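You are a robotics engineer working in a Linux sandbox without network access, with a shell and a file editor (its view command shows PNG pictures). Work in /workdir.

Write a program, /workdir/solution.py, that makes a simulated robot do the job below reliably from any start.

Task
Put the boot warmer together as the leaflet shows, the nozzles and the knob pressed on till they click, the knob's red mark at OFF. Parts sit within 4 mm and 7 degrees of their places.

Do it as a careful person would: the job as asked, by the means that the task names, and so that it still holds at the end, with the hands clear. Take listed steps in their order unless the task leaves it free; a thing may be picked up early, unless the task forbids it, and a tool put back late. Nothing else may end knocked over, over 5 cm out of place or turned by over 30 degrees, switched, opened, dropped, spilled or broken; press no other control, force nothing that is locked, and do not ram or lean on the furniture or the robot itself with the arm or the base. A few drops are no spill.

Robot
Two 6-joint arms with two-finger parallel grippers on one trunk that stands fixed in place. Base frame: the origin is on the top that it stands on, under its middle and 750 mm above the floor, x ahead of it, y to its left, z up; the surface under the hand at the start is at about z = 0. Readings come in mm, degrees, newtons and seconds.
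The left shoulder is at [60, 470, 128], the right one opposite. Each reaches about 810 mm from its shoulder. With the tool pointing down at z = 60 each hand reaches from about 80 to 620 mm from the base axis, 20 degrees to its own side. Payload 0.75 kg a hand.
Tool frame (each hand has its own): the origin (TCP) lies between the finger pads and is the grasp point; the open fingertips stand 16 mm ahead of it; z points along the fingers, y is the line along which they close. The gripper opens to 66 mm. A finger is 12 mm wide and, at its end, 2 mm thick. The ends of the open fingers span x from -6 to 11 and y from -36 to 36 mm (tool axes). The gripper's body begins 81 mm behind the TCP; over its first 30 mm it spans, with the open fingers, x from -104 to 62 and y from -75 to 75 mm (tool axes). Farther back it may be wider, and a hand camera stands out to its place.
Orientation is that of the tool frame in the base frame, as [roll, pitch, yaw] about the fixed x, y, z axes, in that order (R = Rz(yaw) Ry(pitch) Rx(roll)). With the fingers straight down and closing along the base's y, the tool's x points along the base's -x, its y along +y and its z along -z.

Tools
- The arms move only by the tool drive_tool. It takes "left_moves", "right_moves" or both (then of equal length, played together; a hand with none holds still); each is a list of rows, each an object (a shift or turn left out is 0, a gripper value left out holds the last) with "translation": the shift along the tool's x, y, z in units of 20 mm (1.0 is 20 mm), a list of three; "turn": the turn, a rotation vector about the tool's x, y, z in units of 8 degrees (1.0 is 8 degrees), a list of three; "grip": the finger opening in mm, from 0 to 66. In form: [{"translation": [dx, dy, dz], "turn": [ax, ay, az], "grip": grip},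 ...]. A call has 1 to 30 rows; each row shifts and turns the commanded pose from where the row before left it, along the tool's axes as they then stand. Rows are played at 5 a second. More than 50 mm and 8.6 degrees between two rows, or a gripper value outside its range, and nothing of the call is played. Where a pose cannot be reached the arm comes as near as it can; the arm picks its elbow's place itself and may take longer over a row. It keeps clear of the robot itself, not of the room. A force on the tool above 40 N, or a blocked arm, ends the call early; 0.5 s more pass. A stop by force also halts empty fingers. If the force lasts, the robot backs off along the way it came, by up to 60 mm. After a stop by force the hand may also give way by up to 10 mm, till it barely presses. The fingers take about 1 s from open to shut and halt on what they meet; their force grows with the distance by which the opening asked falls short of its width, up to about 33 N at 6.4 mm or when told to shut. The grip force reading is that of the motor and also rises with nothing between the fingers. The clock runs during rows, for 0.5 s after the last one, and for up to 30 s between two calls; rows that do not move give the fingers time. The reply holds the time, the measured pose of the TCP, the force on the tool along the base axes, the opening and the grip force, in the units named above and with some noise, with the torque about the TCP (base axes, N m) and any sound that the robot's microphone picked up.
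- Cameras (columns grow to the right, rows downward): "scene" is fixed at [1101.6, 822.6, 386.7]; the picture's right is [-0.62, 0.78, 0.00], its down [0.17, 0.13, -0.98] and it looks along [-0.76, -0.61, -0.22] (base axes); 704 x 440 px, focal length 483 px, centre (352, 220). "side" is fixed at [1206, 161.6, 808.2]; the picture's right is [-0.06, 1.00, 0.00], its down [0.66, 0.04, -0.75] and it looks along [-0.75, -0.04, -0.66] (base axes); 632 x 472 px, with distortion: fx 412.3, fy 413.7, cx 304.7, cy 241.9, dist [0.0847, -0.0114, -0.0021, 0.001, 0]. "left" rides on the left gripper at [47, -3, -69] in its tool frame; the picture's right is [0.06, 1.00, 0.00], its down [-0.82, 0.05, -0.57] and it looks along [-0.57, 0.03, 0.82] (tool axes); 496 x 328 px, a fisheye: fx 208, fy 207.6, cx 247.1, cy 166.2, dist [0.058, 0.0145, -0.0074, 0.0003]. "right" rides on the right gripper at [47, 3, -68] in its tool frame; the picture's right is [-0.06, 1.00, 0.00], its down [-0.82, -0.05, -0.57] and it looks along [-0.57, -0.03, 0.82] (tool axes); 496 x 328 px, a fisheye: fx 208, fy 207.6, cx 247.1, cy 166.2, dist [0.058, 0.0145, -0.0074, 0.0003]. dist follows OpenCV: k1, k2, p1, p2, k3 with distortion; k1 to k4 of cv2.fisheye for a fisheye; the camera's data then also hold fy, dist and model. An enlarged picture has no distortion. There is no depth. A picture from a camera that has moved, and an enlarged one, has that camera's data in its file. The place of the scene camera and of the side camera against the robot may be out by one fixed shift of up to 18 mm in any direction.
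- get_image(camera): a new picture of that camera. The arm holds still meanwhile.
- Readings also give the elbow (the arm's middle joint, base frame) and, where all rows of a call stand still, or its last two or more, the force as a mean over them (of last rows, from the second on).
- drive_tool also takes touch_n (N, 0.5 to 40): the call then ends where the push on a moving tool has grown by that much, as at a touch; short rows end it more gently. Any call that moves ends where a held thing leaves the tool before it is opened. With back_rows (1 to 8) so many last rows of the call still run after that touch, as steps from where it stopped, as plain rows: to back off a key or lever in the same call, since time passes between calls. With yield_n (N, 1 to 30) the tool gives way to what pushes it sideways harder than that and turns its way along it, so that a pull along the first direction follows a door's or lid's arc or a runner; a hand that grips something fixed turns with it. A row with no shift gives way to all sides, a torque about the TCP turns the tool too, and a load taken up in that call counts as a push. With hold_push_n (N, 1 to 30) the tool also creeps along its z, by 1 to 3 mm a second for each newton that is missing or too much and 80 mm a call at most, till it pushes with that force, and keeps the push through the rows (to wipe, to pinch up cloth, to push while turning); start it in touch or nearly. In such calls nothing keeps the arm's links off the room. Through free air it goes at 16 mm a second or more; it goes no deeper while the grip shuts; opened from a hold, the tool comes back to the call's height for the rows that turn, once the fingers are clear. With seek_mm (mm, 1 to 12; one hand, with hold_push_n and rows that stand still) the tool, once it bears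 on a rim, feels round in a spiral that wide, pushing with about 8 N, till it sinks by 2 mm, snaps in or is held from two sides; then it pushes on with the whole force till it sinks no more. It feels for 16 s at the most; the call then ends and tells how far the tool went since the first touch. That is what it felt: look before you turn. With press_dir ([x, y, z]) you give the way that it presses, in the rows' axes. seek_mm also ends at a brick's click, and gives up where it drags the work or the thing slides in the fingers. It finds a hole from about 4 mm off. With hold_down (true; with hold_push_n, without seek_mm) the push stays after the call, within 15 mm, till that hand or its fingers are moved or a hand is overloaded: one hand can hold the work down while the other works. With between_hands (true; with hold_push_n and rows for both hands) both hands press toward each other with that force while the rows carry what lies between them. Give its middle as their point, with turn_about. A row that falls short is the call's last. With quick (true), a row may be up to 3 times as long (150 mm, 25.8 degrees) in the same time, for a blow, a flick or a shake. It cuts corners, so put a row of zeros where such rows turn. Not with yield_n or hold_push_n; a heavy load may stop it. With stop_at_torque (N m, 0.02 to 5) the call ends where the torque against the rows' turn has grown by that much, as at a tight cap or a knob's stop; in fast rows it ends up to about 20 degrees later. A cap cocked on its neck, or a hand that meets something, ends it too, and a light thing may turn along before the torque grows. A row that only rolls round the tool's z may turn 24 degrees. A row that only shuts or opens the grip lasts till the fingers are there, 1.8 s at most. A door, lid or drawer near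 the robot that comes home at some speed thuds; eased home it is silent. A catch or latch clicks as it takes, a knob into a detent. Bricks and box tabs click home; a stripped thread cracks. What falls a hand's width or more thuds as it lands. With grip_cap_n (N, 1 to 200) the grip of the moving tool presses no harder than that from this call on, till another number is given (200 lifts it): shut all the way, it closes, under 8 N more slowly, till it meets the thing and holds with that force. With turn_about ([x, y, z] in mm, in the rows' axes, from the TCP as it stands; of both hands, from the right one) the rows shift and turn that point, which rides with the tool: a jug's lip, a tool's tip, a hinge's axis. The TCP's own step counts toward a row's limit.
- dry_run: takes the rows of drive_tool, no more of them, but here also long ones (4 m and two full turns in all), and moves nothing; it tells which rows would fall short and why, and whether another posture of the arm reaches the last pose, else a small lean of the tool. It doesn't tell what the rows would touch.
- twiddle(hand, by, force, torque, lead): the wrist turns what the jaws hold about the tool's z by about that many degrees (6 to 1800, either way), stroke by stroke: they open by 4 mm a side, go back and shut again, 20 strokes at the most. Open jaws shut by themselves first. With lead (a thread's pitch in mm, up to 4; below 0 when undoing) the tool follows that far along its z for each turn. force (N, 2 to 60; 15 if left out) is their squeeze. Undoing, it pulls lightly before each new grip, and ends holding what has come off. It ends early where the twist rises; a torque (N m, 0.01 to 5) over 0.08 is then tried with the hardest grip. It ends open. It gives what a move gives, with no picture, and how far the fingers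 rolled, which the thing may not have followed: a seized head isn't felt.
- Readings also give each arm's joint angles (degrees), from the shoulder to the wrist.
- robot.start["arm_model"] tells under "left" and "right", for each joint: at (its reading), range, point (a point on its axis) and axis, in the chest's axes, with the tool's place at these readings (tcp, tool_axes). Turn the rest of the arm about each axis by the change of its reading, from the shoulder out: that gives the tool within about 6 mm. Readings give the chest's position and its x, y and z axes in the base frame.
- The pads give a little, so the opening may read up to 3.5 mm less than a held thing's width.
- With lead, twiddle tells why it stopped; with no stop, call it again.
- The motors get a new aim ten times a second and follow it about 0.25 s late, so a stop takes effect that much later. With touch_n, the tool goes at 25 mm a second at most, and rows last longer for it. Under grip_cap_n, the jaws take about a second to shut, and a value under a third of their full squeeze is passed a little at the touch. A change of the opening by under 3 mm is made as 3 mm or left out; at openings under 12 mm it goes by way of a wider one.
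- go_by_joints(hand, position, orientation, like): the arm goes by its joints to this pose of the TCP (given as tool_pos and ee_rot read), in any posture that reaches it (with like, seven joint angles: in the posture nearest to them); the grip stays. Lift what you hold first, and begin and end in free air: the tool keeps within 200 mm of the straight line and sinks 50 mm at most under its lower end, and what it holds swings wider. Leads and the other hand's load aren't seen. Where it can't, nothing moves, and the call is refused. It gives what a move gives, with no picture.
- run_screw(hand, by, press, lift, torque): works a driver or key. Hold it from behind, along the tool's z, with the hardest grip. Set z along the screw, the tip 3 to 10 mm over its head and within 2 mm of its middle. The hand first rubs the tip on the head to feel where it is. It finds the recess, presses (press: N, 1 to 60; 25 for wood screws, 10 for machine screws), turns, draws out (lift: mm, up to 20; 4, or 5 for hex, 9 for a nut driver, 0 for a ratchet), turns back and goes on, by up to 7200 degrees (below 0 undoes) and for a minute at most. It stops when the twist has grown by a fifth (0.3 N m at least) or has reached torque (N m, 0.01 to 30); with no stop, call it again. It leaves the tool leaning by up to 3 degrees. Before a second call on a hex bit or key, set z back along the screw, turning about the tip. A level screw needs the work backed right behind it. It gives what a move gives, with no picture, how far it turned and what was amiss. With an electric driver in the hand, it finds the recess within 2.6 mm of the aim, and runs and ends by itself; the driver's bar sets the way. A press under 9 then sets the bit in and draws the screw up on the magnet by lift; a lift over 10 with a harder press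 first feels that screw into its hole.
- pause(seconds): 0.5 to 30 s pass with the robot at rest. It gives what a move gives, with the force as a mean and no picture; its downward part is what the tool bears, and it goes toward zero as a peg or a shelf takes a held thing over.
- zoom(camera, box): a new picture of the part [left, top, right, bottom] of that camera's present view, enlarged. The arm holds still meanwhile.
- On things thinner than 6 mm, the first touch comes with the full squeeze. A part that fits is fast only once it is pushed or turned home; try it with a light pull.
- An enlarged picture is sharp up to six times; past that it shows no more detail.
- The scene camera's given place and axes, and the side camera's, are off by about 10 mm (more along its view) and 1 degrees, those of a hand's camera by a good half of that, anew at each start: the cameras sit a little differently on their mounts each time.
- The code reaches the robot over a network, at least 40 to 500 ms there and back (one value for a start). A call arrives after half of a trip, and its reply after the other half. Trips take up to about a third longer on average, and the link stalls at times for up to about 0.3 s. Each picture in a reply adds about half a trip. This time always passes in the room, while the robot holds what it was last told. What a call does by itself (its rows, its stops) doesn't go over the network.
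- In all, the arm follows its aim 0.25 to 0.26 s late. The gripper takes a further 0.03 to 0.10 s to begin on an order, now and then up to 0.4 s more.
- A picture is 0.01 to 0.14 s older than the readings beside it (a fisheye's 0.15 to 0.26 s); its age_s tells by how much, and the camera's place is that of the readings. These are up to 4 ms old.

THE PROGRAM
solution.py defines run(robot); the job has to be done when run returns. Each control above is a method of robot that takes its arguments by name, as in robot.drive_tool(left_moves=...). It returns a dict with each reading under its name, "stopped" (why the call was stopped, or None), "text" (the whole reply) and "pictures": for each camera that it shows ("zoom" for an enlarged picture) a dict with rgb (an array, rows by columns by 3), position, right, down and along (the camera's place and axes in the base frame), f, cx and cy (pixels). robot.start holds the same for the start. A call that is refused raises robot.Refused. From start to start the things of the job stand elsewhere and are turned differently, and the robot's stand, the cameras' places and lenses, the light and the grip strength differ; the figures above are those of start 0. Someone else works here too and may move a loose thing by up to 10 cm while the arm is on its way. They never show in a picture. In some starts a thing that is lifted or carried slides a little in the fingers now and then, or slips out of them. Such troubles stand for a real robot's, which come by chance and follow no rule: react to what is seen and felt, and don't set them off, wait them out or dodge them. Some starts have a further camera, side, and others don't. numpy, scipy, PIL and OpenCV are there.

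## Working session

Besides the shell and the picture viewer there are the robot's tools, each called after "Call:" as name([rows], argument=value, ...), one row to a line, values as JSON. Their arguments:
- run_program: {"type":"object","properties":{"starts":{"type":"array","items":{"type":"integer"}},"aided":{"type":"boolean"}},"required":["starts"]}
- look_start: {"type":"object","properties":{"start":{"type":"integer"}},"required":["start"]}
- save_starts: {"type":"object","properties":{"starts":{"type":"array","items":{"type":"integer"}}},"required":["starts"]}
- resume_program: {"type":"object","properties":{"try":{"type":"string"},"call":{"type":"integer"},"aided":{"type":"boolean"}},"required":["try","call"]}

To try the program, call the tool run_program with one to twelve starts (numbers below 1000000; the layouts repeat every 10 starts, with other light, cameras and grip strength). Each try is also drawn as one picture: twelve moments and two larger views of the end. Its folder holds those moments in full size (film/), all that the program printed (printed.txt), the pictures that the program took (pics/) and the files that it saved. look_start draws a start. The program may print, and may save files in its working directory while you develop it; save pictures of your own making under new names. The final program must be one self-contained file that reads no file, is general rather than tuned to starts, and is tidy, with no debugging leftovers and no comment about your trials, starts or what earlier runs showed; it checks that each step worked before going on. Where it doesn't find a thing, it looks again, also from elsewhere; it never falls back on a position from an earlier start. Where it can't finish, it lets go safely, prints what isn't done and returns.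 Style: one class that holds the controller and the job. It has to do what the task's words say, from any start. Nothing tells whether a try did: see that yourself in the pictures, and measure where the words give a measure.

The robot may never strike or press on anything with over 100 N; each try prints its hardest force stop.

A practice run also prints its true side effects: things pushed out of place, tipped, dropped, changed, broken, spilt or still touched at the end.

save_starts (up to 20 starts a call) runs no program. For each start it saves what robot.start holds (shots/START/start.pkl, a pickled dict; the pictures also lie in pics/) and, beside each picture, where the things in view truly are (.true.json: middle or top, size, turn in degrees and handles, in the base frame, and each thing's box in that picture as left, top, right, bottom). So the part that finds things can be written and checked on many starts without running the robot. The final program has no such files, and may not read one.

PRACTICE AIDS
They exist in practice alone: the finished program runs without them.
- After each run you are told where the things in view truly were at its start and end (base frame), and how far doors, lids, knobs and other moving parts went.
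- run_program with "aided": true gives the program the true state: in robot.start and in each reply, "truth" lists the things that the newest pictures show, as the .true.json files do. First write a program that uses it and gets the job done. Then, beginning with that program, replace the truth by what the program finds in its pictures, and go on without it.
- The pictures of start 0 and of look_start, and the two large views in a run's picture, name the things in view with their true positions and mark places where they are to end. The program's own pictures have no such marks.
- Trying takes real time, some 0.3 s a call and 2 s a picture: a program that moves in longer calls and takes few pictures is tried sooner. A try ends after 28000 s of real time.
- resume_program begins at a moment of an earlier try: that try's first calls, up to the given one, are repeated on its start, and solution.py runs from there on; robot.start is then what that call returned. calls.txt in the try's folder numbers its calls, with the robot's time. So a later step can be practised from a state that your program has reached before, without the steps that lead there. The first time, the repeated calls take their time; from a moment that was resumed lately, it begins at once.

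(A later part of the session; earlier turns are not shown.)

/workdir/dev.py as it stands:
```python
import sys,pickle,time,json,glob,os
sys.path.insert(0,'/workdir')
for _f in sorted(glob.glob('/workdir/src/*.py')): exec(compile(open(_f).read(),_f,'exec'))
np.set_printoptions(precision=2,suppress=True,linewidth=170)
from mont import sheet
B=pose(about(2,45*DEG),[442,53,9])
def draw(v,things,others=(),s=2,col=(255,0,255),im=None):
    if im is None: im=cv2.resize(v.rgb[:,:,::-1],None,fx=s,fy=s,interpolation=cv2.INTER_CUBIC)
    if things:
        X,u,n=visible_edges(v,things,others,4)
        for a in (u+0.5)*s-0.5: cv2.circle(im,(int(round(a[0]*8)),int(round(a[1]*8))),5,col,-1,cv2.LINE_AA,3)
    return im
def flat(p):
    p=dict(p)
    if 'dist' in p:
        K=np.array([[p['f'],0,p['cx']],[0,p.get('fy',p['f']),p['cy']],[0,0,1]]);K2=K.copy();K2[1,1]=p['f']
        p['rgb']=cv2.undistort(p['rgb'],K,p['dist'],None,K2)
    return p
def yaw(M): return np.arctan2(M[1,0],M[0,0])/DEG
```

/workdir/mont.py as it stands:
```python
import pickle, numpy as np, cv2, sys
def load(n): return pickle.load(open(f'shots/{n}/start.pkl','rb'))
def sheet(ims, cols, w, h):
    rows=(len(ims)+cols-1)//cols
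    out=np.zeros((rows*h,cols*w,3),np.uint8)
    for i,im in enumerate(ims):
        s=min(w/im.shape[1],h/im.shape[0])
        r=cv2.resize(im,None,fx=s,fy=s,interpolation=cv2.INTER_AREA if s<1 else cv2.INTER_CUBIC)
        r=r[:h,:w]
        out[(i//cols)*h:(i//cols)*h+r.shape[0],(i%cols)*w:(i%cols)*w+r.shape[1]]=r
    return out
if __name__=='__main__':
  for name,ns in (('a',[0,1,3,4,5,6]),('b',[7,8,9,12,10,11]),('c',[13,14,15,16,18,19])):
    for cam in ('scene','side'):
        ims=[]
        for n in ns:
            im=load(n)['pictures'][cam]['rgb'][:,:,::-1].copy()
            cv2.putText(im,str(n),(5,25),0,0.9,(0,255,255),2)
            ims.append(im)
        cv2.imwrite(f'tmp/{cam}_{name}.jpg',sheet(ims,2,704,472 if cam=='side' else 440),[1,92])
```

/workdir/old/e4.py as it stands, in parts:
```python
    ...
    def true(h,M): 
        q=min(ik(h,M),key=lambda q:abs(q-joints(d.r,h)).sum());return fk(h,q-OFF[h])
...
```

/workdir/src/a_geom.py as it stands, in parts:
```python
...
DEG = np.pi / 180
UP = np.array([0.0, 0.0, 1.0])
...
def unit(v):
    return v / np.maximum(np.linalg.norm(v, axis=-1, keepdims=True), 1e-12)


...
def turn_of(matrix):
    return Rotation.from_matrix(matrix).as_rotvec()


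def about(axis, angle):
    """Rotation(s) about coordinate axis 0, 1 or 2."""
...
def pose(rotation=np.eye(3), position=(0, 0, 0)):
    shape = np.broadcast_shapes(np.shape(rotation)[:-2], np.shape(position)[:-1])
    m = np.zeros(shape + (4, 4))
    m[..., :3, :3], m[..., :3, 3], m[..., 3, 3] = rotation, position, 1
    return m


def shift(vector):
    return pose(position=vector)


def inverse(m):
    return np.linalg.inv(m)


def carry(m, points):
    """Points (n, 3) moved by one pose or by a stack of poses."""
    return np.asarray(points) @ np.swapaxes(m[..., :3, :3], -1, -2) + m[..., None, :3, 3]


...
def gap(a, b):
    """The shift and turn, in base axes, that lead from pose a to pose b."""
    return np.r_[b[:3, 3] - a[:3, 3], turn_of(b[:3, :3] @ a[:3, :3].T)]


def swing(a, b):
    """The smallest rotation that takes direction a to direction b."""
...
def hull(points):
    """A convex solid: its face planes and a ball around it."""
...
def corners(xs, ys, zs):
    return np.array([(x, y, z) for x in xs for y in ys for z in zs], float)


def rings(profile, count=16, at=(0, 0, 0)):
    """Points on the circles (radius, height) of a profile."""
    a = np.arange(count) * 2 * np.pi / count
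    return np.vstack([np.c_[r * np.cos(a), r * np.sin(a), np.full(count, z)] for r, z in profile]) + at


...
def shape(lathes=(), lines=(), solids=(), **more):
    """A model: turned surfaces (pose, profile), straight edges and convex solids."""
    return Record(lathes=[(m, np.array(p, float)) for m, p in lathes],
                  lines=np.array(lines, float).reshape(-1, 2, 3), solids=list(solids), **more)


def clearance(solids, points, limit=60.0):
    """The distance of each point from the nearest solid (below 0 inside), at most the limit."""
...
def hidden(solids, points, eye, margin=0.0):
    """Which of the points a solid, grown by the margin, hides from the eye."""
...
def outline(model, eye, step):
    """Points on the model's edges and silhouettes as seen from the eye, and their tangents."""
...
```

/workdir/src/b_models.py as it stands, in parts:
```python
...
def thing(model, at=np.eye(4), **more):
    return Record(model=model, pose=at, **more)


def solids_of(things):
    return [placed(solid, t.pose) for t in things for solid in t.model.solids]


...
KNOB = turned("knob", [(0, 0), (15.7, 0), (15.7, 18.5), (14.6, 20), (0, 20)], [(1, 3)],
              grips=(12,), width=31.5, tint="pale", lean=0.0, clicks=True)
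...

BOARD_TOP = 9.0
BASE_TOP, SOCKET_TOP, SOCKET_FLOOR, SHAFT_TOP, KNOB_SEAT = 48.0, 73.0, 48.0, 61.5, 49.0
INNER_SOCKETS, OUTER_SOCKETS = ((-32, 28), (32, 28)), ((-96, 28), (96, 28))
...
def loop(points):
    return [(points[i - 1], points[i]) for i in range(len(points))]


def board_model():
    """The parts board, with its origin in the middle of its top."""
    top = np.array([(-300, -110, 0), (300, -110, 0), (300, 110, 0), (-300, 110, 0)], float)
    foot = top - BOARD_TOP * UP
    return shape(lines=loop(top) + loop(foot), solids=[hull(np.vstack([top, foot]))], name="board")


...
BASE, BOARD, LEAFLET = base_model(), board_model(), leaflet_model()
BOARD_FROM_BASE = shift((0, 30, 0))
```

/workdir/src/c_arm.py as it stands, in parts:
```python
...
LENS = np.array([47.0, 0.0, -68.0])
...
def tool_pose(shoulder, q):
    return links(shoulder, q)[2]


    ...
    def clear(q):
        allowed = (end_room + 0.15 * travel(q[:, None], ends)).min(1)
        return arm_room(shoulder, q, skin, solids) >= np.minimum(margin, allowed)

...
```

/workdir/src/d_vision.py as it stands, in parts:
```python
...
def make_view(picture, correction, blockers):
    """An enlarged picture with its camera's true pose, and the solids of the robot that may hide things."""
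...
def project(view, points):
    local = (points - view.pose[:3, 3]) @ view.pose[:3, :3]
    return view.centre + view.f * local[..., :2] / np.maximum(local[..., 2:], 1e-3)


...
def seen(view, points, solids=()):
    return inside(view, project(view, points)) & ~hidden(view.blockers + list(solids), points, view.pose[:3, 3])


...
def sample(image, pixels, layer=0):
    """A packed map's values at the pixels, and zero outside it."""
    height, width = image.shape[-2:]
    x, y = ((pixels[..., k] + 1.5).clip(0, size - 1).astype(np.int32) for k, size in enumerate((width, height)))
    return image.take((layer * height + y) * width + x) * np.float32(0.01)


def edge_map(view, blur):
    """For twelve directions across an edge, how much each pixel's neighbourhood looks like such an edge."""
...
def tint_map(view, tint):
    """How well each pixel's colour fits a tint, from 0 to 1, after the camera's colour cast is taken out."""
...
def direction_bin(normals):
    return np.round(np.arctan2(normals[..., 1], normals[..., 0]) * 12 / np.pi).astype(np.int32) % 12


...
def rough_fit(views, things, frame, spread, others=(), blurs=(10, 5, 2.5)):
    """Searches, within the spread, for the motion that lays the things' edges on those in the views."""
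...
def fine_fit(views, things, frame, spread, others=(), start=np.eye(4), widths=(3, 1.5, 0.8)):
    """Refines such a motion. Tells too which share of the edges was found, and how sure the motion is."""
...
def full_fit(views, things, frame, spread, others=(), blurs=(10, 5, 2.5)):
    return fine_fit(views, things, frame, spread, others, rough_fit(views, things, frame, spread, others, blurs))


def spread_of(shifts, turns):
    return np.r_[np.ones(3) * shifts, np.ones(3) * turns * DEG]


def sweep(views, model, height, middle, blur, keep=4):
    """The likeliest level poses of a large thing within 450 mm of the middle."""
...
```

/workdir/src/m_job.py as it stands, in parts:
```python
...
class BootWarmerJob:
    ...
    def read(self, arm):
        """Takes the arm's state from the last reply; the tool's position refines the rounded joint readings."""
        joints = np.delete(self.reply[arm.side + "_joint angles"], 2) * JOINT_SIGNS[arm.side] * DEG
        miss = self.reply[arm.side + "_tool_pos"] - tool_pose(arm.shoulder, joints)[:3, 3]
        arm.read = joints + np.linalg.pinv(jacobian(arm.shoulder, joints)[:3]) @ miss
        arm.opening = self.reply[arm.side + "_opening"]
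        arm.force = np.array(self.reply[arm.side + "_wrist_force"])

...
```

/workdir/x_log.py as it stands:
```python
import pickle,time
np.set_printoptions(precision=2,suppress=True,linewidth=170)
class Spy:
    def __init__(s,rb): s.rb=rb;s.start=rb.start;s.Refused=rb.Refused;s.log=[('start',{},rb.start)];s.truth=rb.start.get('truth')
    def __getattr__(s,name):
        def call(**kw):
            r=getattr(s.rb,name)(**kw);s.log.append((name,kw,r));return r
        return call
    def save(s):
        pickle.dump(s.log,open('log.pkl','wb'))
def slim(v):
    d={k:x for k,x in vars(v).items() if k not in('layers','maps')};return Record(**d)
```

Call:
run_program(starts=[5,8,9], aided=true)

```text
start 5: the program ran to its end; ended at 173 s after 63 calls; force stops 0; side effects: none; picture: runs/014_start5/film.png
truly, at the start (base frame, mm): long air tube middle [204.0, -120.0, 92.0], turned 143.0 degrees; short air tube middle [338.0, 141.0, 62.0], turned -20.0 degrees; short air tube middle [733.0, 172.0, 53.0], turned -87.0 degrees; long air tube middle [567.0, 233.0, 92.0], turned 53.0 degrees; boot nozzle middle [240.0, -242.0, 25.0], turned -81.0 degrees; mitten nozzle middle [340.0, -104.0, 28.0], turned -37.0 degrees; mitten nozzle middle [604.0, 35.0, 19.0], turned -153.0 degrees; boot nozzle middle [655.0, 202.0, 43.0], turned 45.0 degrees; timer knob middle [443.0, 199.0, 19.0], turned -53.0 degrees; boot warmer leaflet middle [185.0, 269.0, 133.0], turned 36.0 degrees; boot warmer base middle [442.0, 53.0, 46.0], turned 45.0 degrees; warmer parts board middle [421.0, 74.0, 15.0], turned 45.0 degrees
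truly, at the end (base frame, mm): long air tube middle [204.0, -120.0, 92.0], turned 143.0 degrees; short air tube middle [338.0, 141.0, 62.0], turned -20.0 degrees; short air tube middle [733.0, 172.0, 53.0], turned -87.0 degrees; long air tube middle [567.0, 233.0, 92.0], turned 53.0 degrees; boot nozzle middle [240.0, -242.0, 25.0], turned -81.0 degrees; mitten nozzle middle [340.0, -104.0, 28.0], turned -37.0 degrees; mitten nozzle middle [604.0, 35.0, 19.0], turned -153.0 degrees; boot nozzle middle [655.0, 202.0, 43.0], turned 45.0 degrees; timer knob middle [443.0, 199.0, 19.0], turned -53.0 degrees; boot warmer leaflet middle [185.0, 269.0, 133.0], turned 36.0 degrees; yellow t-shirt middle [555.0, 599.0, 34.0], its own corners (two of the hem, then the upper outer ends) [[581.0, 663.0, 1.0], [578.0, 593.0, 1.0], [470.0, 528.0, 1.0], [510.0, 619.0, 1.0]], the middle of its top edge [529.0, 601.0, 64.0], 17% lying open
cpu 12.870760824 wall 180.27448511123657 t 170.0 MB 247.24 base [447.32  47.6    9.  ] 15 {'OPENBLAS_NUM_THREADS': '1', 'OMP_NUM_THREADS': '1'}

start 8: the program ran to its end; ended at 197 s after 67 calls; force stops 0; side effects: none; picture: runs/014_start8/film.png
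truly, at the start (base frame, mm): long air tube middle [221.0, -249.0, 83.0], turned -109.0 degrees; short air tube middle [276.0, 160.0, 18.0], turned -132.0 degrees; short air tube middle [546.0, 204.0, 62.0], turned 45.0 degrees; long air tube middle [595.0, 253.0, 92.0], turned 45.0 degrees; boot nozzle middle [160.0, -173.0, 24.0], turned -134.0 degrees; mitten nozzle middle [356.0, -132.0, 28.0], turned 25.0 degrees; mitten nozzle middle [601.0, 148.0, 46.0], turned 45.0 degrees; boot nozzle middle [655.0, 202.0, 43.0], turned 45.0 degrees; timer knob middle [383.0, 251.0, 10.0], turned -123.0 degrees; empty cider bottle middle [85.0, 792.0, 200.0], turned -45.0 degrees; empty drink can middle [148.0, 912.0, 111.0], turned -23.0 degrees; boot warmer base middle [442.0, 53.0, 46.0], turned 45.0 degrees; warmer parts board middle [421.0, 74.0, 15.0], turned 45.0 degrees; empty drink can middle [141.0, 1018.0, 111.0], turned -67.0 degrees; yellow t-shirt middle [555.0, 599.0, 34.0], its own corners (two of the hem, then the upper outer ends) [[581.0, 663.0, 1.0], [578.0, 593.0, 1.0], [470.0, 528.0, 1.0], [510.0, 619.0, 1.0]], the middle of its top edge [529.0, 601.0, 64.0], 17% lying open; boot warmer leaflet middle [150.0, 260.0, 133.0], turned 35.0 degrees
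truly, at the end (base frame, mm): long air tube middle [221.0, -249.0, 83.0], turned -109.0 degrees; short air tube middle [276.0, 160.0, 18.0], turned -132.0 degrees; short air tube middle [546.0, 204.0, 62.0], turned 45.0 degrees; long air tube middle [595.0, 253.0, 92.0], turned 45.0 degrees; boot nozzle middle [160.0, -173.0, 24.0], turned -134.0 degrees; mitten nozzle middle [356.0, -132.0, 28.0], turned 25.0 degrees; mitten nozzle middle [601.0, 148.0, 46.0], turned 45.0 degrees; boot nozzle middle [655.0, 202.0, 43.0], turned 45.0 degrees; timer knob middle [383.0, 251.0, 10.0], turned -123.0 degrees; yellow t-shirt middle [555.0, 599.0, 34.0], its own corners (two of the hem, then the upper outer ends) [[581.0, 663.0, 1.0], [578.0, 593.0, 1.0], [470.0, 528.0, 1.0], [510.0, 619.0, 1.0]], the middle of its top edge [529.0, 601.0, 64.0], 17% lying open; boot warmer leaflet middle [150.0, 260.0, 133.0], turned 35.0 degrees
cpu 12.531227893999999 wall 200.74622511863708 t 193.6 MB 244.856 base [442.64  51.15   9.  ] 15 {'OPENBLAS_NUM_THREADS': '1', 'OMP_NUM_THREADS': '1'}

start 9: the program ran to its end; ended at 142 s after 61 calls; force stops 0; side effects: none; picture: runs/014_start9/film.png
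truly, at the start (base frame, mm): long air tube middle [265.0, -275.0, 83.0], turned -46.0 degrees; short air tube middle [308.0, 148.0, 53.0], turned -84.0 degrees; short air tube middle [561.0, 238.0, 62.0], turned -161.0 degrees; long air tube middle [677.0, 115.0, 83.0], turned -143.0 degrees; boot nozzle middle [236.0, -136.0, 34.0], turned 164.0 degrees; mitten nozzle middle [398.0, -138.0, 19.0], turned -13.0 degrees; mitten nozzle middle [601.0, 148.0, 46.0], turned 45.0 degrees; boot nozzle middle [655.0, 202.0, 43.0], turned 45.0 degrees; timer knob middle [426.0, 287.0, 10.0], turned 47.0 degrees; boot warmer leaflet middle [144.0, 257.0, 133.0], turned 43.0 degrees; boot warmer base middle [442.0, 53.0, 46.0], turned 45.0 degrees; warmer parts board middle [421.0, 74.0, 15.0], turned 45.0 degrees
truly, at the end (base frame, mm): long air tube middle [265.0, -275.0, 83.0], turned -46.0 degrees; short air tube middle [308.0, 148.0, 53.0], turned -84.0 degrees; short air tube middle [561.0, 238.0, 62.0], turned -161.0 degrees; long air tube middle [677.0, 115.0, 83.0], turned -143.0 degrees; boot nozzle middle [236.0, -136.0, 34.0], turned 164.0 degrees; mitten nozzle middle [398.0, -138.0, 19.0], turned -13.0 degrees; mitten nozzle middle [601.0, 148.0, 46.0], turned 45.0 degrees; boot nozzle middle [655.0, 202.0, 43.0], turned 45.0 degrees; timer knob middle [426.0, 287.0, 10.0], turned 47.0 degrees; yellow t-shirt middle [555.0, 599.0, 34.0], its own corners (two of the hem, then the upper outer ends) [[581.0, 663.0, 1.0], [578.0, 593.0, 1.0], [470.0, 528.0, 1.0], [510.0, 619.0, 1.0]], the middle of its top edge [529.0, 601.0, 64.0], 17% lying open; boot warmer leaflet middle [144.0, 257.0, 133.0], turned 43.0 degrees
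cpu 12.31653632 wall 155.16976046562195 t 141.4 MB 248.06 base [444.68  53.32   9.  ] 15 {'OPENBLAS_NUM_THREADS': '1', 'OMP_NUM_THREADS': '1'}
```

```bash
cd /workdir; python3 - <<'E'
p='src/b_models.py';s=open(p).read()
s=s.replace('''    return shape(lines=loop(top) + loop(foot), solids=[hull(np.vstack([top, foot]))], name="board")''',
'''    pegs = [hull(rings([(11.5, 0), (11.5, PEG_TOP)], 8, (x, 3, 0))) for x in (-250, -180, 180, 250)]
    return shape(lines=loop(top) + loop(foot), solids=[hull(np.vstack([top, foot]))] + pegs, name="board")''')
s=s.replace("BOARD_TOP = 9.0\n","BOARD_TOP, PEG_TOP = 9.0, 20.0\n")
open(p,'w').write(s)
E
cat > src/e_find.py <<'E'


# ---------------------------------------------------------------- finding the parts

def middle_of(part):
    return part.pose[:3, 3] + part.pose[:3, 2] * part.model.length / 2


def lowest(model, rise):
    """How far a part reaches below its middle when its axis rises by this sine."""
    radius, height = model.outer.T
    rise = np.asarray(rise)[..., None]
    return (radius * np.sqrt(1 - rise ** 2) - (height - model.length / 2) * rise).max(-1)


def looks_of(model):
    """Forty edge points, with tangents, about the part's middle, for each ten degrees between axis and eye."""
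    middle, looks = model.length / 2 * UP, []
    for angle in np.arange(5, 180, 10) * DEG:
        eye = middle + 450 * about(1, angle) @ UP
        points, tangents = outline(model, eye, 3)
        shown = np.c_[points - middle, tangents][~hidden(model.solids, points, eye, -0.4)]
        looks.append(shown[np.linspace(0, len(shown) - 1, 40).astype(int)])
    return np.array(looks, np.float32)


def likeness(views, model, middles, axes, blur, screens):
    """How much the views look as if a part had these middles and axes: by colour, and by edges if blur is given."""
    looks, total, count = looks_of(model), np.zeros(len(middles)), np.full(len(middles), 0.7)
    spots = corners((0.6 * model.radius,), (0,), np.array((-0.3, 0, 0.3)) * model.length)
    for view in views:
        shown = np.flatnonzero(seen(view, middles + 8 * UP, screens))
        axis, toward = axes[shown], unit(view.pose[:3, 3] - middles[shown])
        across = unit(np.cross(axis, toward))
        frames = pose(np.stack([np.cross(across, axis), across, axis], -1), middles[shown])
        count[shown] += 1
        total[shown] += 0.3 * sample(tint_map(view, model.tint), project(view, carry(frames, spots))).mean(1)
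        if blur:
            look = looks[(np.arccos((axis * toward).sum(1).clip(-1, 0.999)) / DEG / 10.01).astype(int)]
            pixels = project(view, carry(frames, look[..., :3]))
            along = project(view, carry(frames, look[..., :3] + look[..., 3:])) - pixels
            total[shown] += sample(edge_map(view, blur), pixels, direction_bin(along[..., ::-1] * (-1, 1))).mean(1)
    return total / count


def distinct(places, scores, apart, keep):
    """The indices of the best scores, leaving out those near a better one."""
    order, chosen = np.argsort(-scores), []
    while len(order) and len(chosen) < keep:
        chosen.append(order[0])
        order = order[np.linalg.norm(places[order] - places[order[0]], axis=1) > apart]
    return np.array(chosen, int)


def likely_poses(views, model, places, floor, screens, keep=6):
    """The likeliest poses of a part that stands or lies near one of the places (x, y)."""
    def rate(states, blur):
        rise = np.where(states[:, 3] > 0, np.sin(model.lean * DEG), 1.0)
        axes = np.c_[np.sqrt(1 - rise ** 2)[:, None] * np.c_[np.cos(states[:, 2]), np.sin(states[:, 2])], rise]
        middles = np.c_[states[:, :2], floor(states[:, :2]) + lowest(model, rise)]
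        scores = [likeness(views, model, middles[k:k + 20000], axes[k:k + 20000], blur, screens)
                  for k in range(0, len(states), 20000)]
        return np.concatenate(scores), middles, axes

    rng = np.random.default_rng(0)
    ways = [(0, 0)] + [(yaw, 1) for yaw in np.arange(0, 360, 18) * DEG if model is not KNOB]
    states = np.vstack([np.c_[places, np.tile(way, (len(places), 1))] for way in ways])
    tint = rate(states, None)[0]
    states = states[tint >= 0.45 * tint.max()]
    for blur, kept, step in ((10, 120, 1.0), (5, 40, 0.5), (5, 20, 0.3), (2.5, keep, 0)):
        scores, middles, axes = rate(states, blur)
        best = distinct(np.c_[middles, 40 * axes], scores, 16, kept)
        if step:
            states = np.repeat(states[best], 30, 0)
            states += rng.normal(size=states.shape) * (np.arange(len(states)) % 30 > 0)[:, None] * \
                step * np.array((4, 4, 7 * DEG, 0))
    return [pose(swing(UP, axes[k]), middles[k] - axes[k] * model.length / 2) for k in best]


def refit(views, part, spread, others, rough=()):
    """Moves a part's pose to where the views show it. The spread is given in the part's axes, about its middle."""
    frame = part.pose @ shift(part.model.length / 2 * UP)
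    start = rough_fit(views, [part], frame, spread, others, rough) if rough else np.eye(4)
    fit = fine_fit(views, [part], frame, spread, others, start)
    fit.pose = fit.motion @ part.pose
    return fit


def resting_spread(part, reach):
    """How a part at rest may differ from its record: a standing one hardly leans or changes its height."""
    if part.pose[2, 2] > 0.9:
        return spread_of((reach, reach, 2), (1, 1, 0.01))
    return spread_of(reach, (1.5 * reach, 1.5 * reach, 0.01))


def overlap(a, b):
    """How deep two parts would lie in each other."""
    cores = [carry(t.pose, np.linspace(0.15, 0.85, 8)[:, None] * t.model.length * UP) for t in (a, b)]
    return max(min(t.model.width, t.model.length) / 2 - clearance(solids_of([other]), core).min()
               for t, other, core in zip((a, b), (b, a), cores))
E
cat > t_find.py <<'E'
from dev import *
def fat(s):
    v=make_view(dict(rgb=s.rgb,f=s.f,cx=s.centre[0]+.5,cy=s.centre[1]+.5,right=s.read[:3,0],down=s.read[:3,1],along=s.read[:3,2],position=s.read[:3,3]),np.eye(4),s.blockers)
    for k,x in vars(s).items(): setattr(v,k,x)
    return v
RUNS={0:'013_start0',1:'013_start1',12:'012_start12',3:'010_start3',4:'013_start4',5:'014_start5',6:'012_start6',7:'012_start7',8:'014_start8',9:'014_start9'}
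def truth(n):
    th={}
    for f in sorted(glob.glob(f'shots/{n}/pics/*.true.json')):
        for t in json.load(open(f))['things']: th[(t['name'],tuple(t.get('centre',[0])))]=t
    return list(th.values())
def load(n):
    D=pickle.load(open('runs/'+RUNS[n]+'/views.pkl','rb'))
    return D,[fat(v) for v in D['V']],[fat(v) for v in D['F']],thing(BASE,D['base']),thing(BOARD,D['board'])
if __name__=='__main__':
  ims=[]
  for n in RUNS:
    D,V,F,base,board=load(n)
    for c in ('scene','side'):
        vs=[v for v in F if v.camera==c];t=time.time()
        fit=full_fit(vs,[base,board],vs[0].pose,spread_of((14,14,20),0.9),(),(16,8,4,2.5))
        g=gap(np.eye(4),inverse(vs[0].pose)@inverse(fit.motion)@vs[0].pose)
        print(n,c,len(vs),round(fit.score,2),fit.count,g[:3],g[3:]/DEG,round(time.time()-t,1))
        for v in vs: v.pose=inverse(fit.motion)@v.pose
        ims.append(draw(vs[0],[base,board],s=1))
  cv2.imwrite('tmp/a.jpg',sheet(ims,4,500,340))
E
python3 t_find.py
```

```text
0 scene 3 0.55 1407 [-0.86 -3.71 -9.95] [-0.43  0.06 -1.33] 1.3
0 side 3 0.8 1601 [-12.48  -4.67  -9.44] [-0.51  0.52 -0.49] 1.3
1 scene 3 0.71 1572 [-18.58   7.14 -17.96] [ 0.17  0.63 -1.08] 1.2
1 side 3 0.65 1706 [-29.13  -3.61  16.97] [-0.26  0.51  0.11] 1.2
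12 scene 3 0.55 1721 [16.23 -0.46 21.72] [ 1.08 -1.22 -0.88] 1.2
12 side 3 0.64 1580 [19.71  0.71  8.45] [-0.03 -0.81 -1.31] 1.2
3 scene 3 0.67 1444 [ 19.91  21.88 -46.13] [ 0.49 -1.36  0.09] 1.1
3 side 3 0.72 1547 [ 18.27  39.08 -22.53] [-0.15 -0.43 -0.84] 1.1
4 scene 3 0.66 1583 [-36.42  -1.27 -20.32] [ 0.03  0.05 -0.95] 1.2
4 side 3 0.79 1568 [-22.47 -23.64  13.85] [-0.24  0.76  0.63] 1.2
5 scene 3 0.67 1621 [85.89 -2.46 -8.65] [ 0.27 -3.56 -1.44] 1.2
5 side 3 0.69 1544 [106.82   4.69   0.85] [-0.14 -2.52 -3.23] 1.1
6 scene 3 0.62 1677 [ 35.63  -4.86 -10.52] [-0.25 -1.71 -1.72] 1.2
6 side 3 0.74 1574 [ 32.     4.34 -11.68] [-0.22 -0.93 -2.51] 1.1
7 scene 3 0.6 1560 [-9.64 -8.03 13.18] [ 0.59 -2.   -1.54] 1.2
7 side 3 0.65 1590 [ 11.59 -13.65  19.88] [-0.26 -0.88 -1.04] 1.1
8 scene 3 0.74 1575 [-32.47  13.4  -21.24] [0.77 2.28 0.03] 1.2
8 side 3 0.74 1607 [-60.31  11.7  -12.61] [0.03 1.97 0.91] 1.2
9 scene 3 0.67 1708 [-5.71 -4.44  2.46] [ 0.08  1.92 -0.68] 1.2
9 side 3 0.72 583 [-11.69 -12.18 -10.5 ] [-0.3  -0.14  0.76] 1.0
```

View /workdir/tmp/a.jpg

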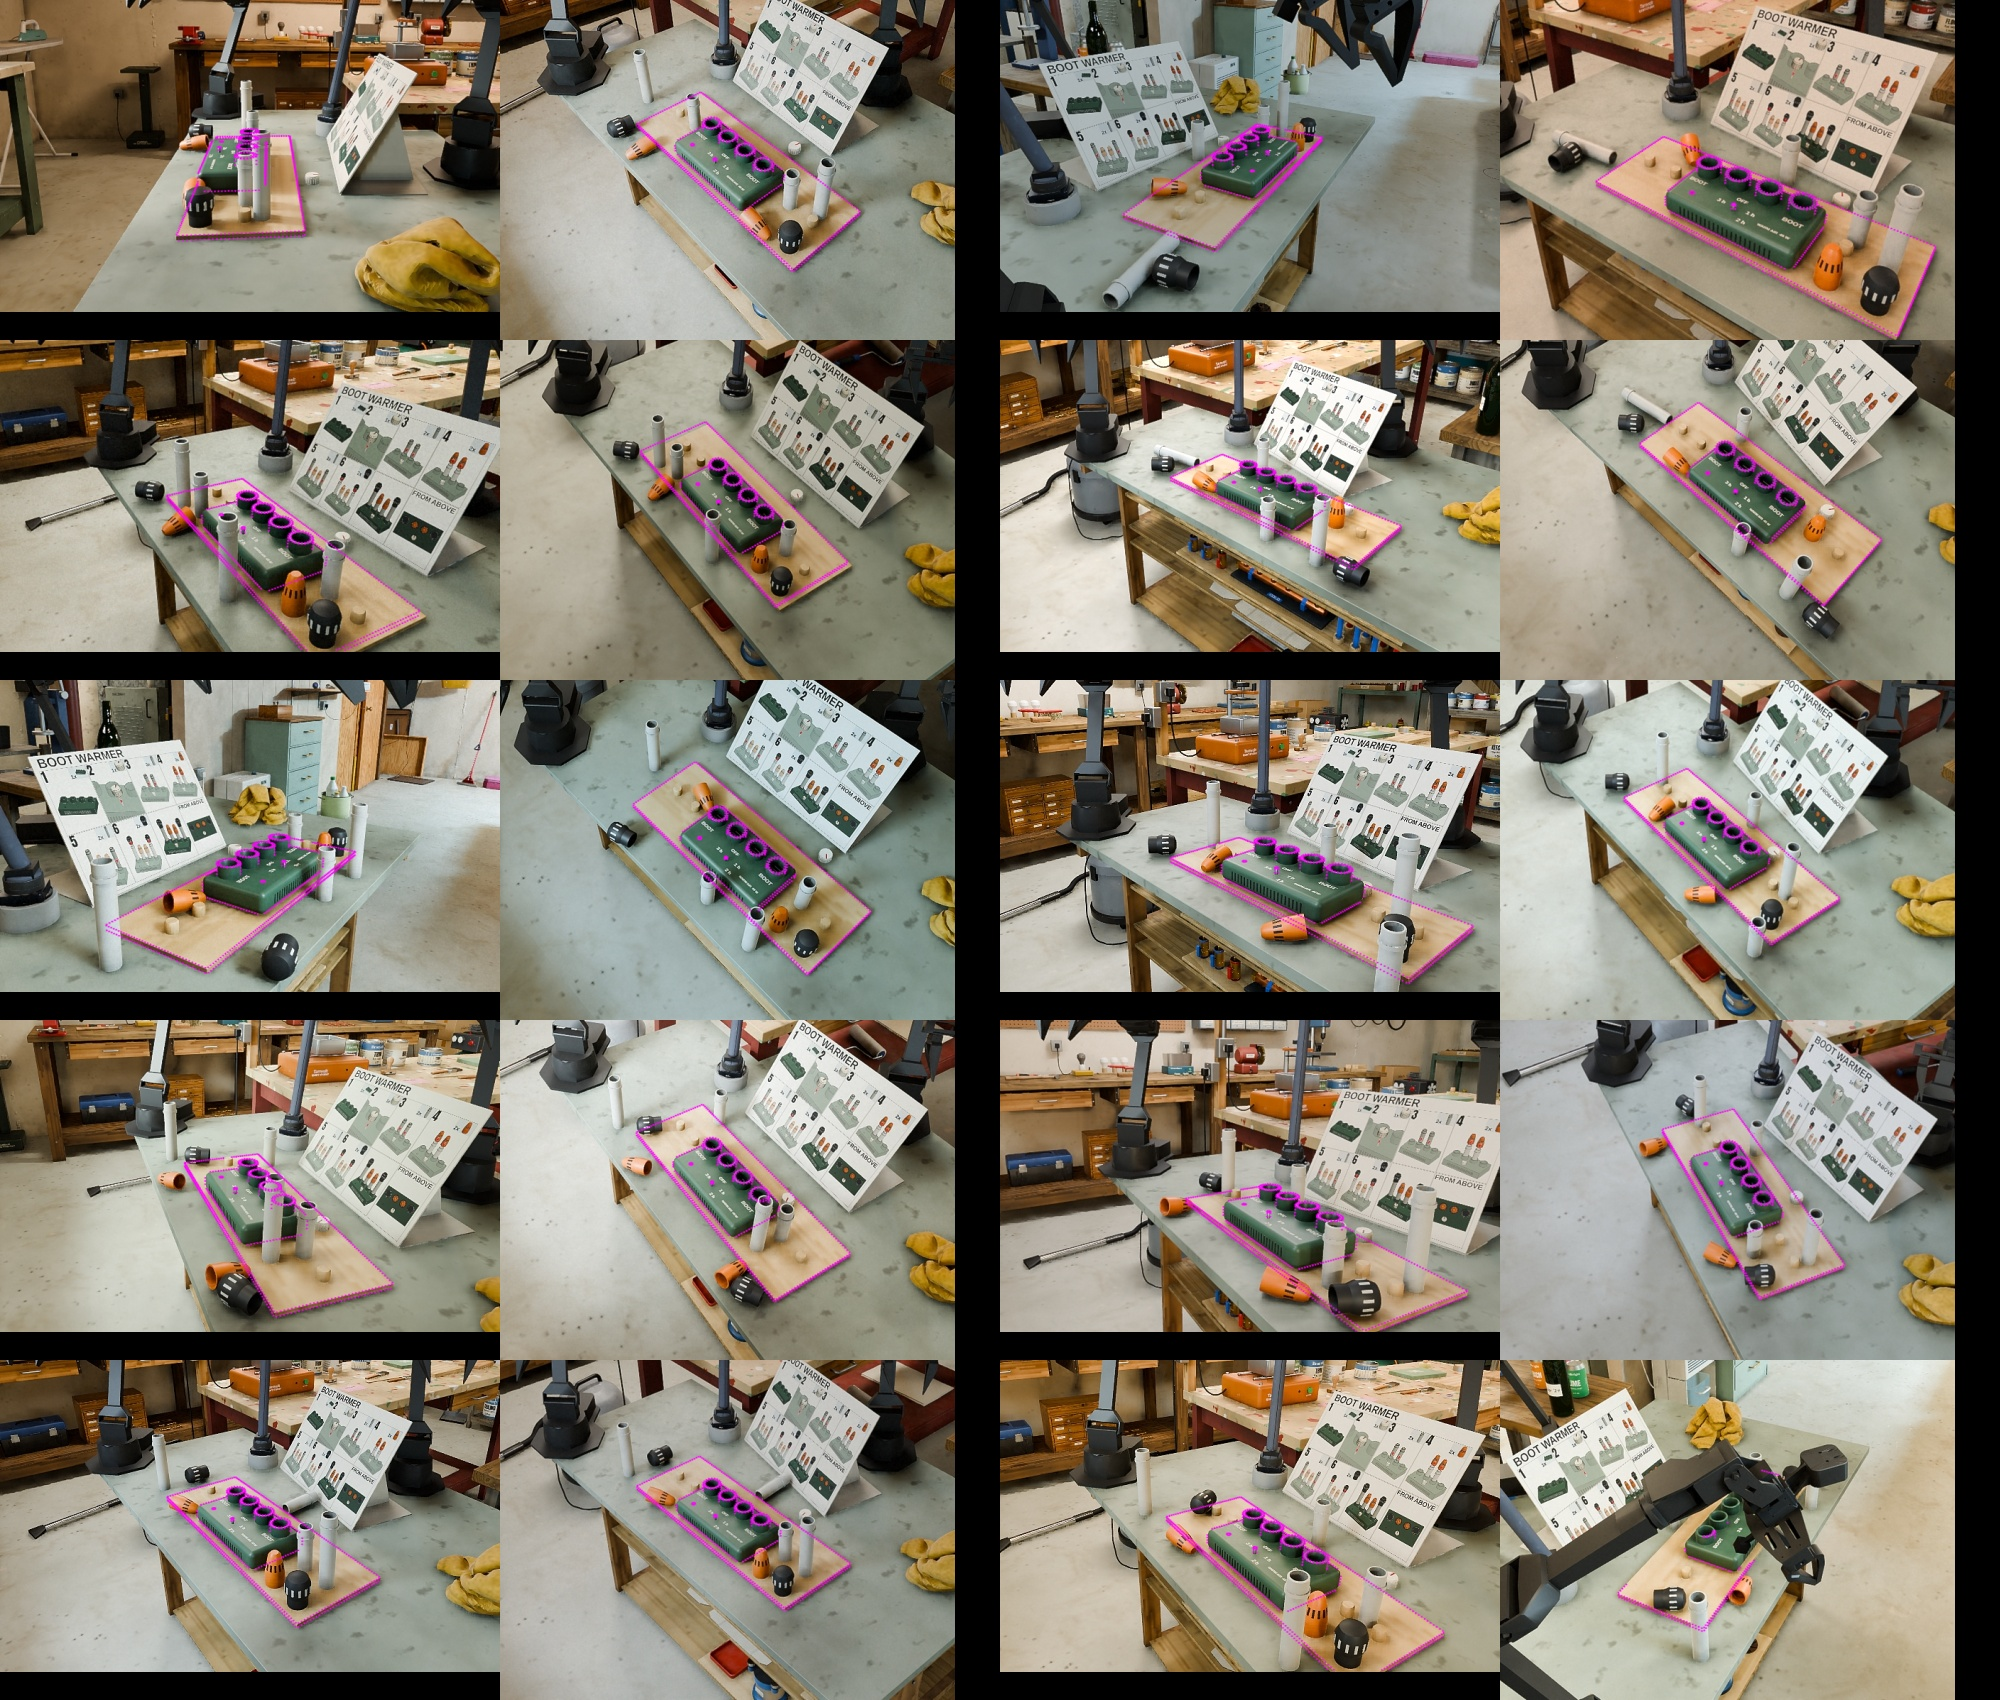

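```bash
cd /workdir; cat > t_x.py <<'E'
from t_find import *
for n in RUNS:
    D=pickle.load(open('runs/'+RUNS[n]+'/views.pkl','rb'))
    print(n,D['base'][:2,3],round(yaw(D['base']),1),(inverse(D['base'])@D['board'])[:2,3],round(yaw(inverse(D['base'])@D['board']),1))
    for a in D['arms']:
        r=[]
        for v in D['S']:
            if v.arm is a and v.anchor is not None:
                g=gap(np.eye(4),inverse(v.pose)@tool_pose(a.shoulder,v.joints+a.offsets)@a.lens@v.mount);r.append(np.r_[g[:3],g[3:]/DEG])
        print('   ',a.side,a.offsets/DEG,carry(a.lens,[LENS])[0]-LENS,turn_of(a.lens[:3,:3])/DEG,len(r),np.sqrt(np.mean(np.square(r),0)))
E
python3 t_x.py
```

```text
0 [443.77  52.62] 45.4 [ 1.59 30.39] 0.1
    left [ 1.53 -0.22 -0.03 -2.45  0.87  0.79] [ 0.41  1.18 -0.51] [ 0.14  1.   -0.28] 7 [0.77 1.53 0.98 0.33 0.21 0.12]
    right [ 1.07 -0.2   0.4  -2.41 -1.94  2.21] [ 3.58 -4.93 -5.21] [ 0.39 -0.44 -0.77] 6 [2.38 1.73 1.42 0.29 0.37 0.13]
1 [437.91  53.02] 45.2 [ 0.   30.29] -0.1
    left [ 0.13 -0.27  0.28  0.44  1.5  -0.89] [ 7.03 -0.37 -9.24] [-0.03  0.41 -0.63] 7 [1.34 1.56 0.83 0.2  0.15 0.04]
    right [-0.89 -0.62  0.13  2.8   0.67  2.22] [ 2.65 -4.02 -1.97] [ 0.44 -0.18 -0.4 ] 6 [1.1  1.22 1.61 0.17 0.26 0.14]
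12 [439.06  60.24] 45.5 [-14.2   30.78] -0.1
    left [-0.4  -0.21  0.47  3.34  1.94  1.75] [-6.36 -3.16  4.83] [ 0.08 -0.01  0.28] 7 [4.63 1.87 7.4  0.78 0.61 0.15]
    right [ 0.49  0.51 -0.63 -0.04 -0.1   2.09] [ 14.3    3.02 -15.25] [-0.07  0.58 -0.51] 6 [4.47 1.26 3.07 0.16 0.27 0.17]
3 [440.42  49.06] 44.9 [-0.94 30.19] -0.1
    left [ 0.26  0.   -0.27 -1.48  0.87  1.08] [12.85  1.2  -9.85] [-0.02  0.29 -0.24] 7 [1.54 2.01 1.66 0.25 0.2  0.16]
    right [ 0.55 -0.25 -0.11 -2.17  1.19 -0.77] [-3.15  0.3   0.24] [0.15 0.07 0.81] 6 [1.22 0.49 1.3  0.13 0.15 0.16]
4 [444.28  51.71] 44.5 [ 1.08 30.15] 0.0
    left [-1.32  0.26 -0.35  3.26 -0.64 -0.21] [-0.27  0.48  4.9 ] [-0.04  0.21 -0.06] 7 [1.29 1.09 1.12 0.16 0.17 0.12]
    right [-0.9  -0.19 -0.35  1.49  0.81 -1.63] [ 4.09 -1.74 -2.01] [ 0.67 -0.23 -0.06] 6 [1.36 2.29 0.83 0.32 0.23 0.14]
5 [447.32  47.6 ] 44.5 [-0.69 30.48] -0.0
    left [ 0.83  0.08 -0.31 -3.14 -1.83  5.46] [ 1.99 -0.65 -4.5 ] [-0.34  0.05 -0.8 ] 7 [0.92 2.02 1.45 0.25 0.15 0.12]
    right [-0.93 -0.16 -0.02  1.03 -0.57 -1.64] [-4.2  -2.48 -2.19] [-0.3   0.09  0.13] 6 [2.81 2.23 3.34 0.22 0.28 0.2 ]
6 [438.89  51.33] 44.8 [-0.   30.68] -0.0
    left [-0.38 -0.03 -0.16  0.82  0.69  1.99] [ 1.24 -1.26  1.61] [0.28 0.47 0.18] 7 [1.39 2.   0.99 0.29 0.23 0.22]
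    right [ 0.14 -0.38  0.14 -0.74  0.69  2.86] [-2.2  -1.46 -2.06] [ 0.33 -0.1  -0.39] 6 [1.08 1.04 1.35 0.21 0.17 0.06]
7 [439.2   51.15] 44.6 [-1.53 30.32] 0.0
    left [-1.27  0.14  0.16  2.71  0.03  0.71] [-2.1   7.99  3.01] [ 0.39 -0.57  0.02] 7 [2.25 1.4  0.9  0.28 0.38 0.09]
    right [-0.94 -0.34  0.05  2.01  1.33 -0.99] [-6.88 -2.69 10.11] [ 0.42 -0.39  0.39] 6 [1.81 1.71 0.97 0.21 0.26 0.16]
8 [442.64  51.15] 45.0 [-0.39 30.61] 0.0
    left [-0.08  0.12 -0.42  0.07  0.47 -3.55] [ 7.15 -0.48 -5.61] [0.36 0.03 0.16] 7 [1.65 1.79 1.45 0.27 0.27 0.15]
    right [ 0.89 -0.47  0.26 -2.04 -1.06 -2.76] [ 5.37 -3.01 -2.17] [ 0.02  0.3  -0.65] 6 [1.08 0.65 1.4  0.12 0.16 0.1 ]
9 [444.68  53.32] 45.1 [ 0.01 30.34] -0.0
    left [ 0.52  0.04 -0.05 -0.45 -0.04  0.1 ] [-0.1  -0.66 -4.31] [-0.15 -0.52 -0.05] 7 [1.16 2.03 0.64 0.35 0.19 0.14]
    right [ 0.18 -0.11 -0.21 -0.41 -1.01  1.45] [-4.4  -4.49  7.49] [0.05 0.28 0.53] 6 [1.22 0.95 1.26 0.12 0.12 0.1 ]
```

```bash
cd /workdir; cat > t_prep.py <<'E'
from t_find import *
from x_log import slim
import x_log; x_log.Record=Record
for n in RUNS:
    D,V,F,base,board=load(n)
    board.pose=base.pose@BOARD_FROM_BASE
    for v in V:
        fit=full_fit([v],[base,board],v.pose,spread_of(5,1));v.pose=inverse(fit.motion)@v.pose;v.score=fit.score;v.maps.clear()
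    o=''
    for c in ('scene','side'):
        vs=[v for v in F if v.camera==c]
        fit=full_fit(vs,[base,board],base.pose,spread_of(22,(1,1,2.5)),(),(16,8,4,2.5));o+=f' {fit.score:.2f}'
        for v in vs: v.pose=inverse(fit.motion)@v.pose;v.maps.clear()
    print(n,o,np.array([v.score for v in V]))
    pickle.dump(([slim(v) for v in V],[slim(v) for v in F],base.pose),open(f'tmp/prep{n}.pkl','wb'))
E
python3 t_prep.py
cat > t_leaf.py <<'E'
from t_find import *
def prep(n):
    V,F,b=pickle.load(open(f'tmp/prep{n}.pkl','rb'))
    return [fat(v) for v in V],[fat(v) for v in F],thing(BASE,b),thing(BOARD,b@BOARD_FROM_BASE)
if __name__=='__main__':
  ims=[]
  for n in RUNS:
    V,F,base,board=prep(n);t=time.time()
    vs=F[:2];out=[]
    for at in sweep(vs,LEAFLET,0,carry(base.pose,[(0,300,0)])[0],8):
        fit=full_fit(vs+V,[thing(LEAFLET,at)],at,spread_of((12,12,.01),(.01,.01,4)),solids_of([base]))
        out.append((fit.score,fit.motion@at))
    out.sort(key=lambda f:-f[0]);at=out[0][1];T=B@inverse(base.pose)@at
    tr=[t for t in truth(n) if 'leaflet' in t['name']][0]
    print(n,np.array([o[0] for o in out]),T[:2,3],round(yaw(T),1),tr['centre'],tr['yaw'],round(time.time()-t,1))
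    ims+=[draw(v,[thing(LEAFLET,at)],s=1) for v in vs]
  cv2.imwrite('tmp/a.jpg',sheet(ims,4,500,340))
E
python3 t_leaf.py
```

```text
Traceback (most recent call last):
  File "/workdir/t_prep.py", line 2, in <module>
    from x_log import slim
  File "/workdir/x_log.py", line 2, in <module>
    np.set_printoptions(precision=2,suppress=True,linewidth=170)
    ^^
NameError: name 'np' is not defined
Traceback (most recent call last):
  File "/workdir/t_leaf.py", line 8, in <module>
    V,F,base,board=prep(n);t=time.time()
                   ~~~~^^^
  File "/workdir/t_leaf.py", line 3, in prep
    V,F,b=pickle.load(open(f'tmp/prep{n}.pkl','rb'))
                      ~~~~^^^^^^^^^^^^^^^^^^^^^^^^^
FileNotFoundError: [Errno 2] No such file or directory: 'tmp/prep0.pkl'
```

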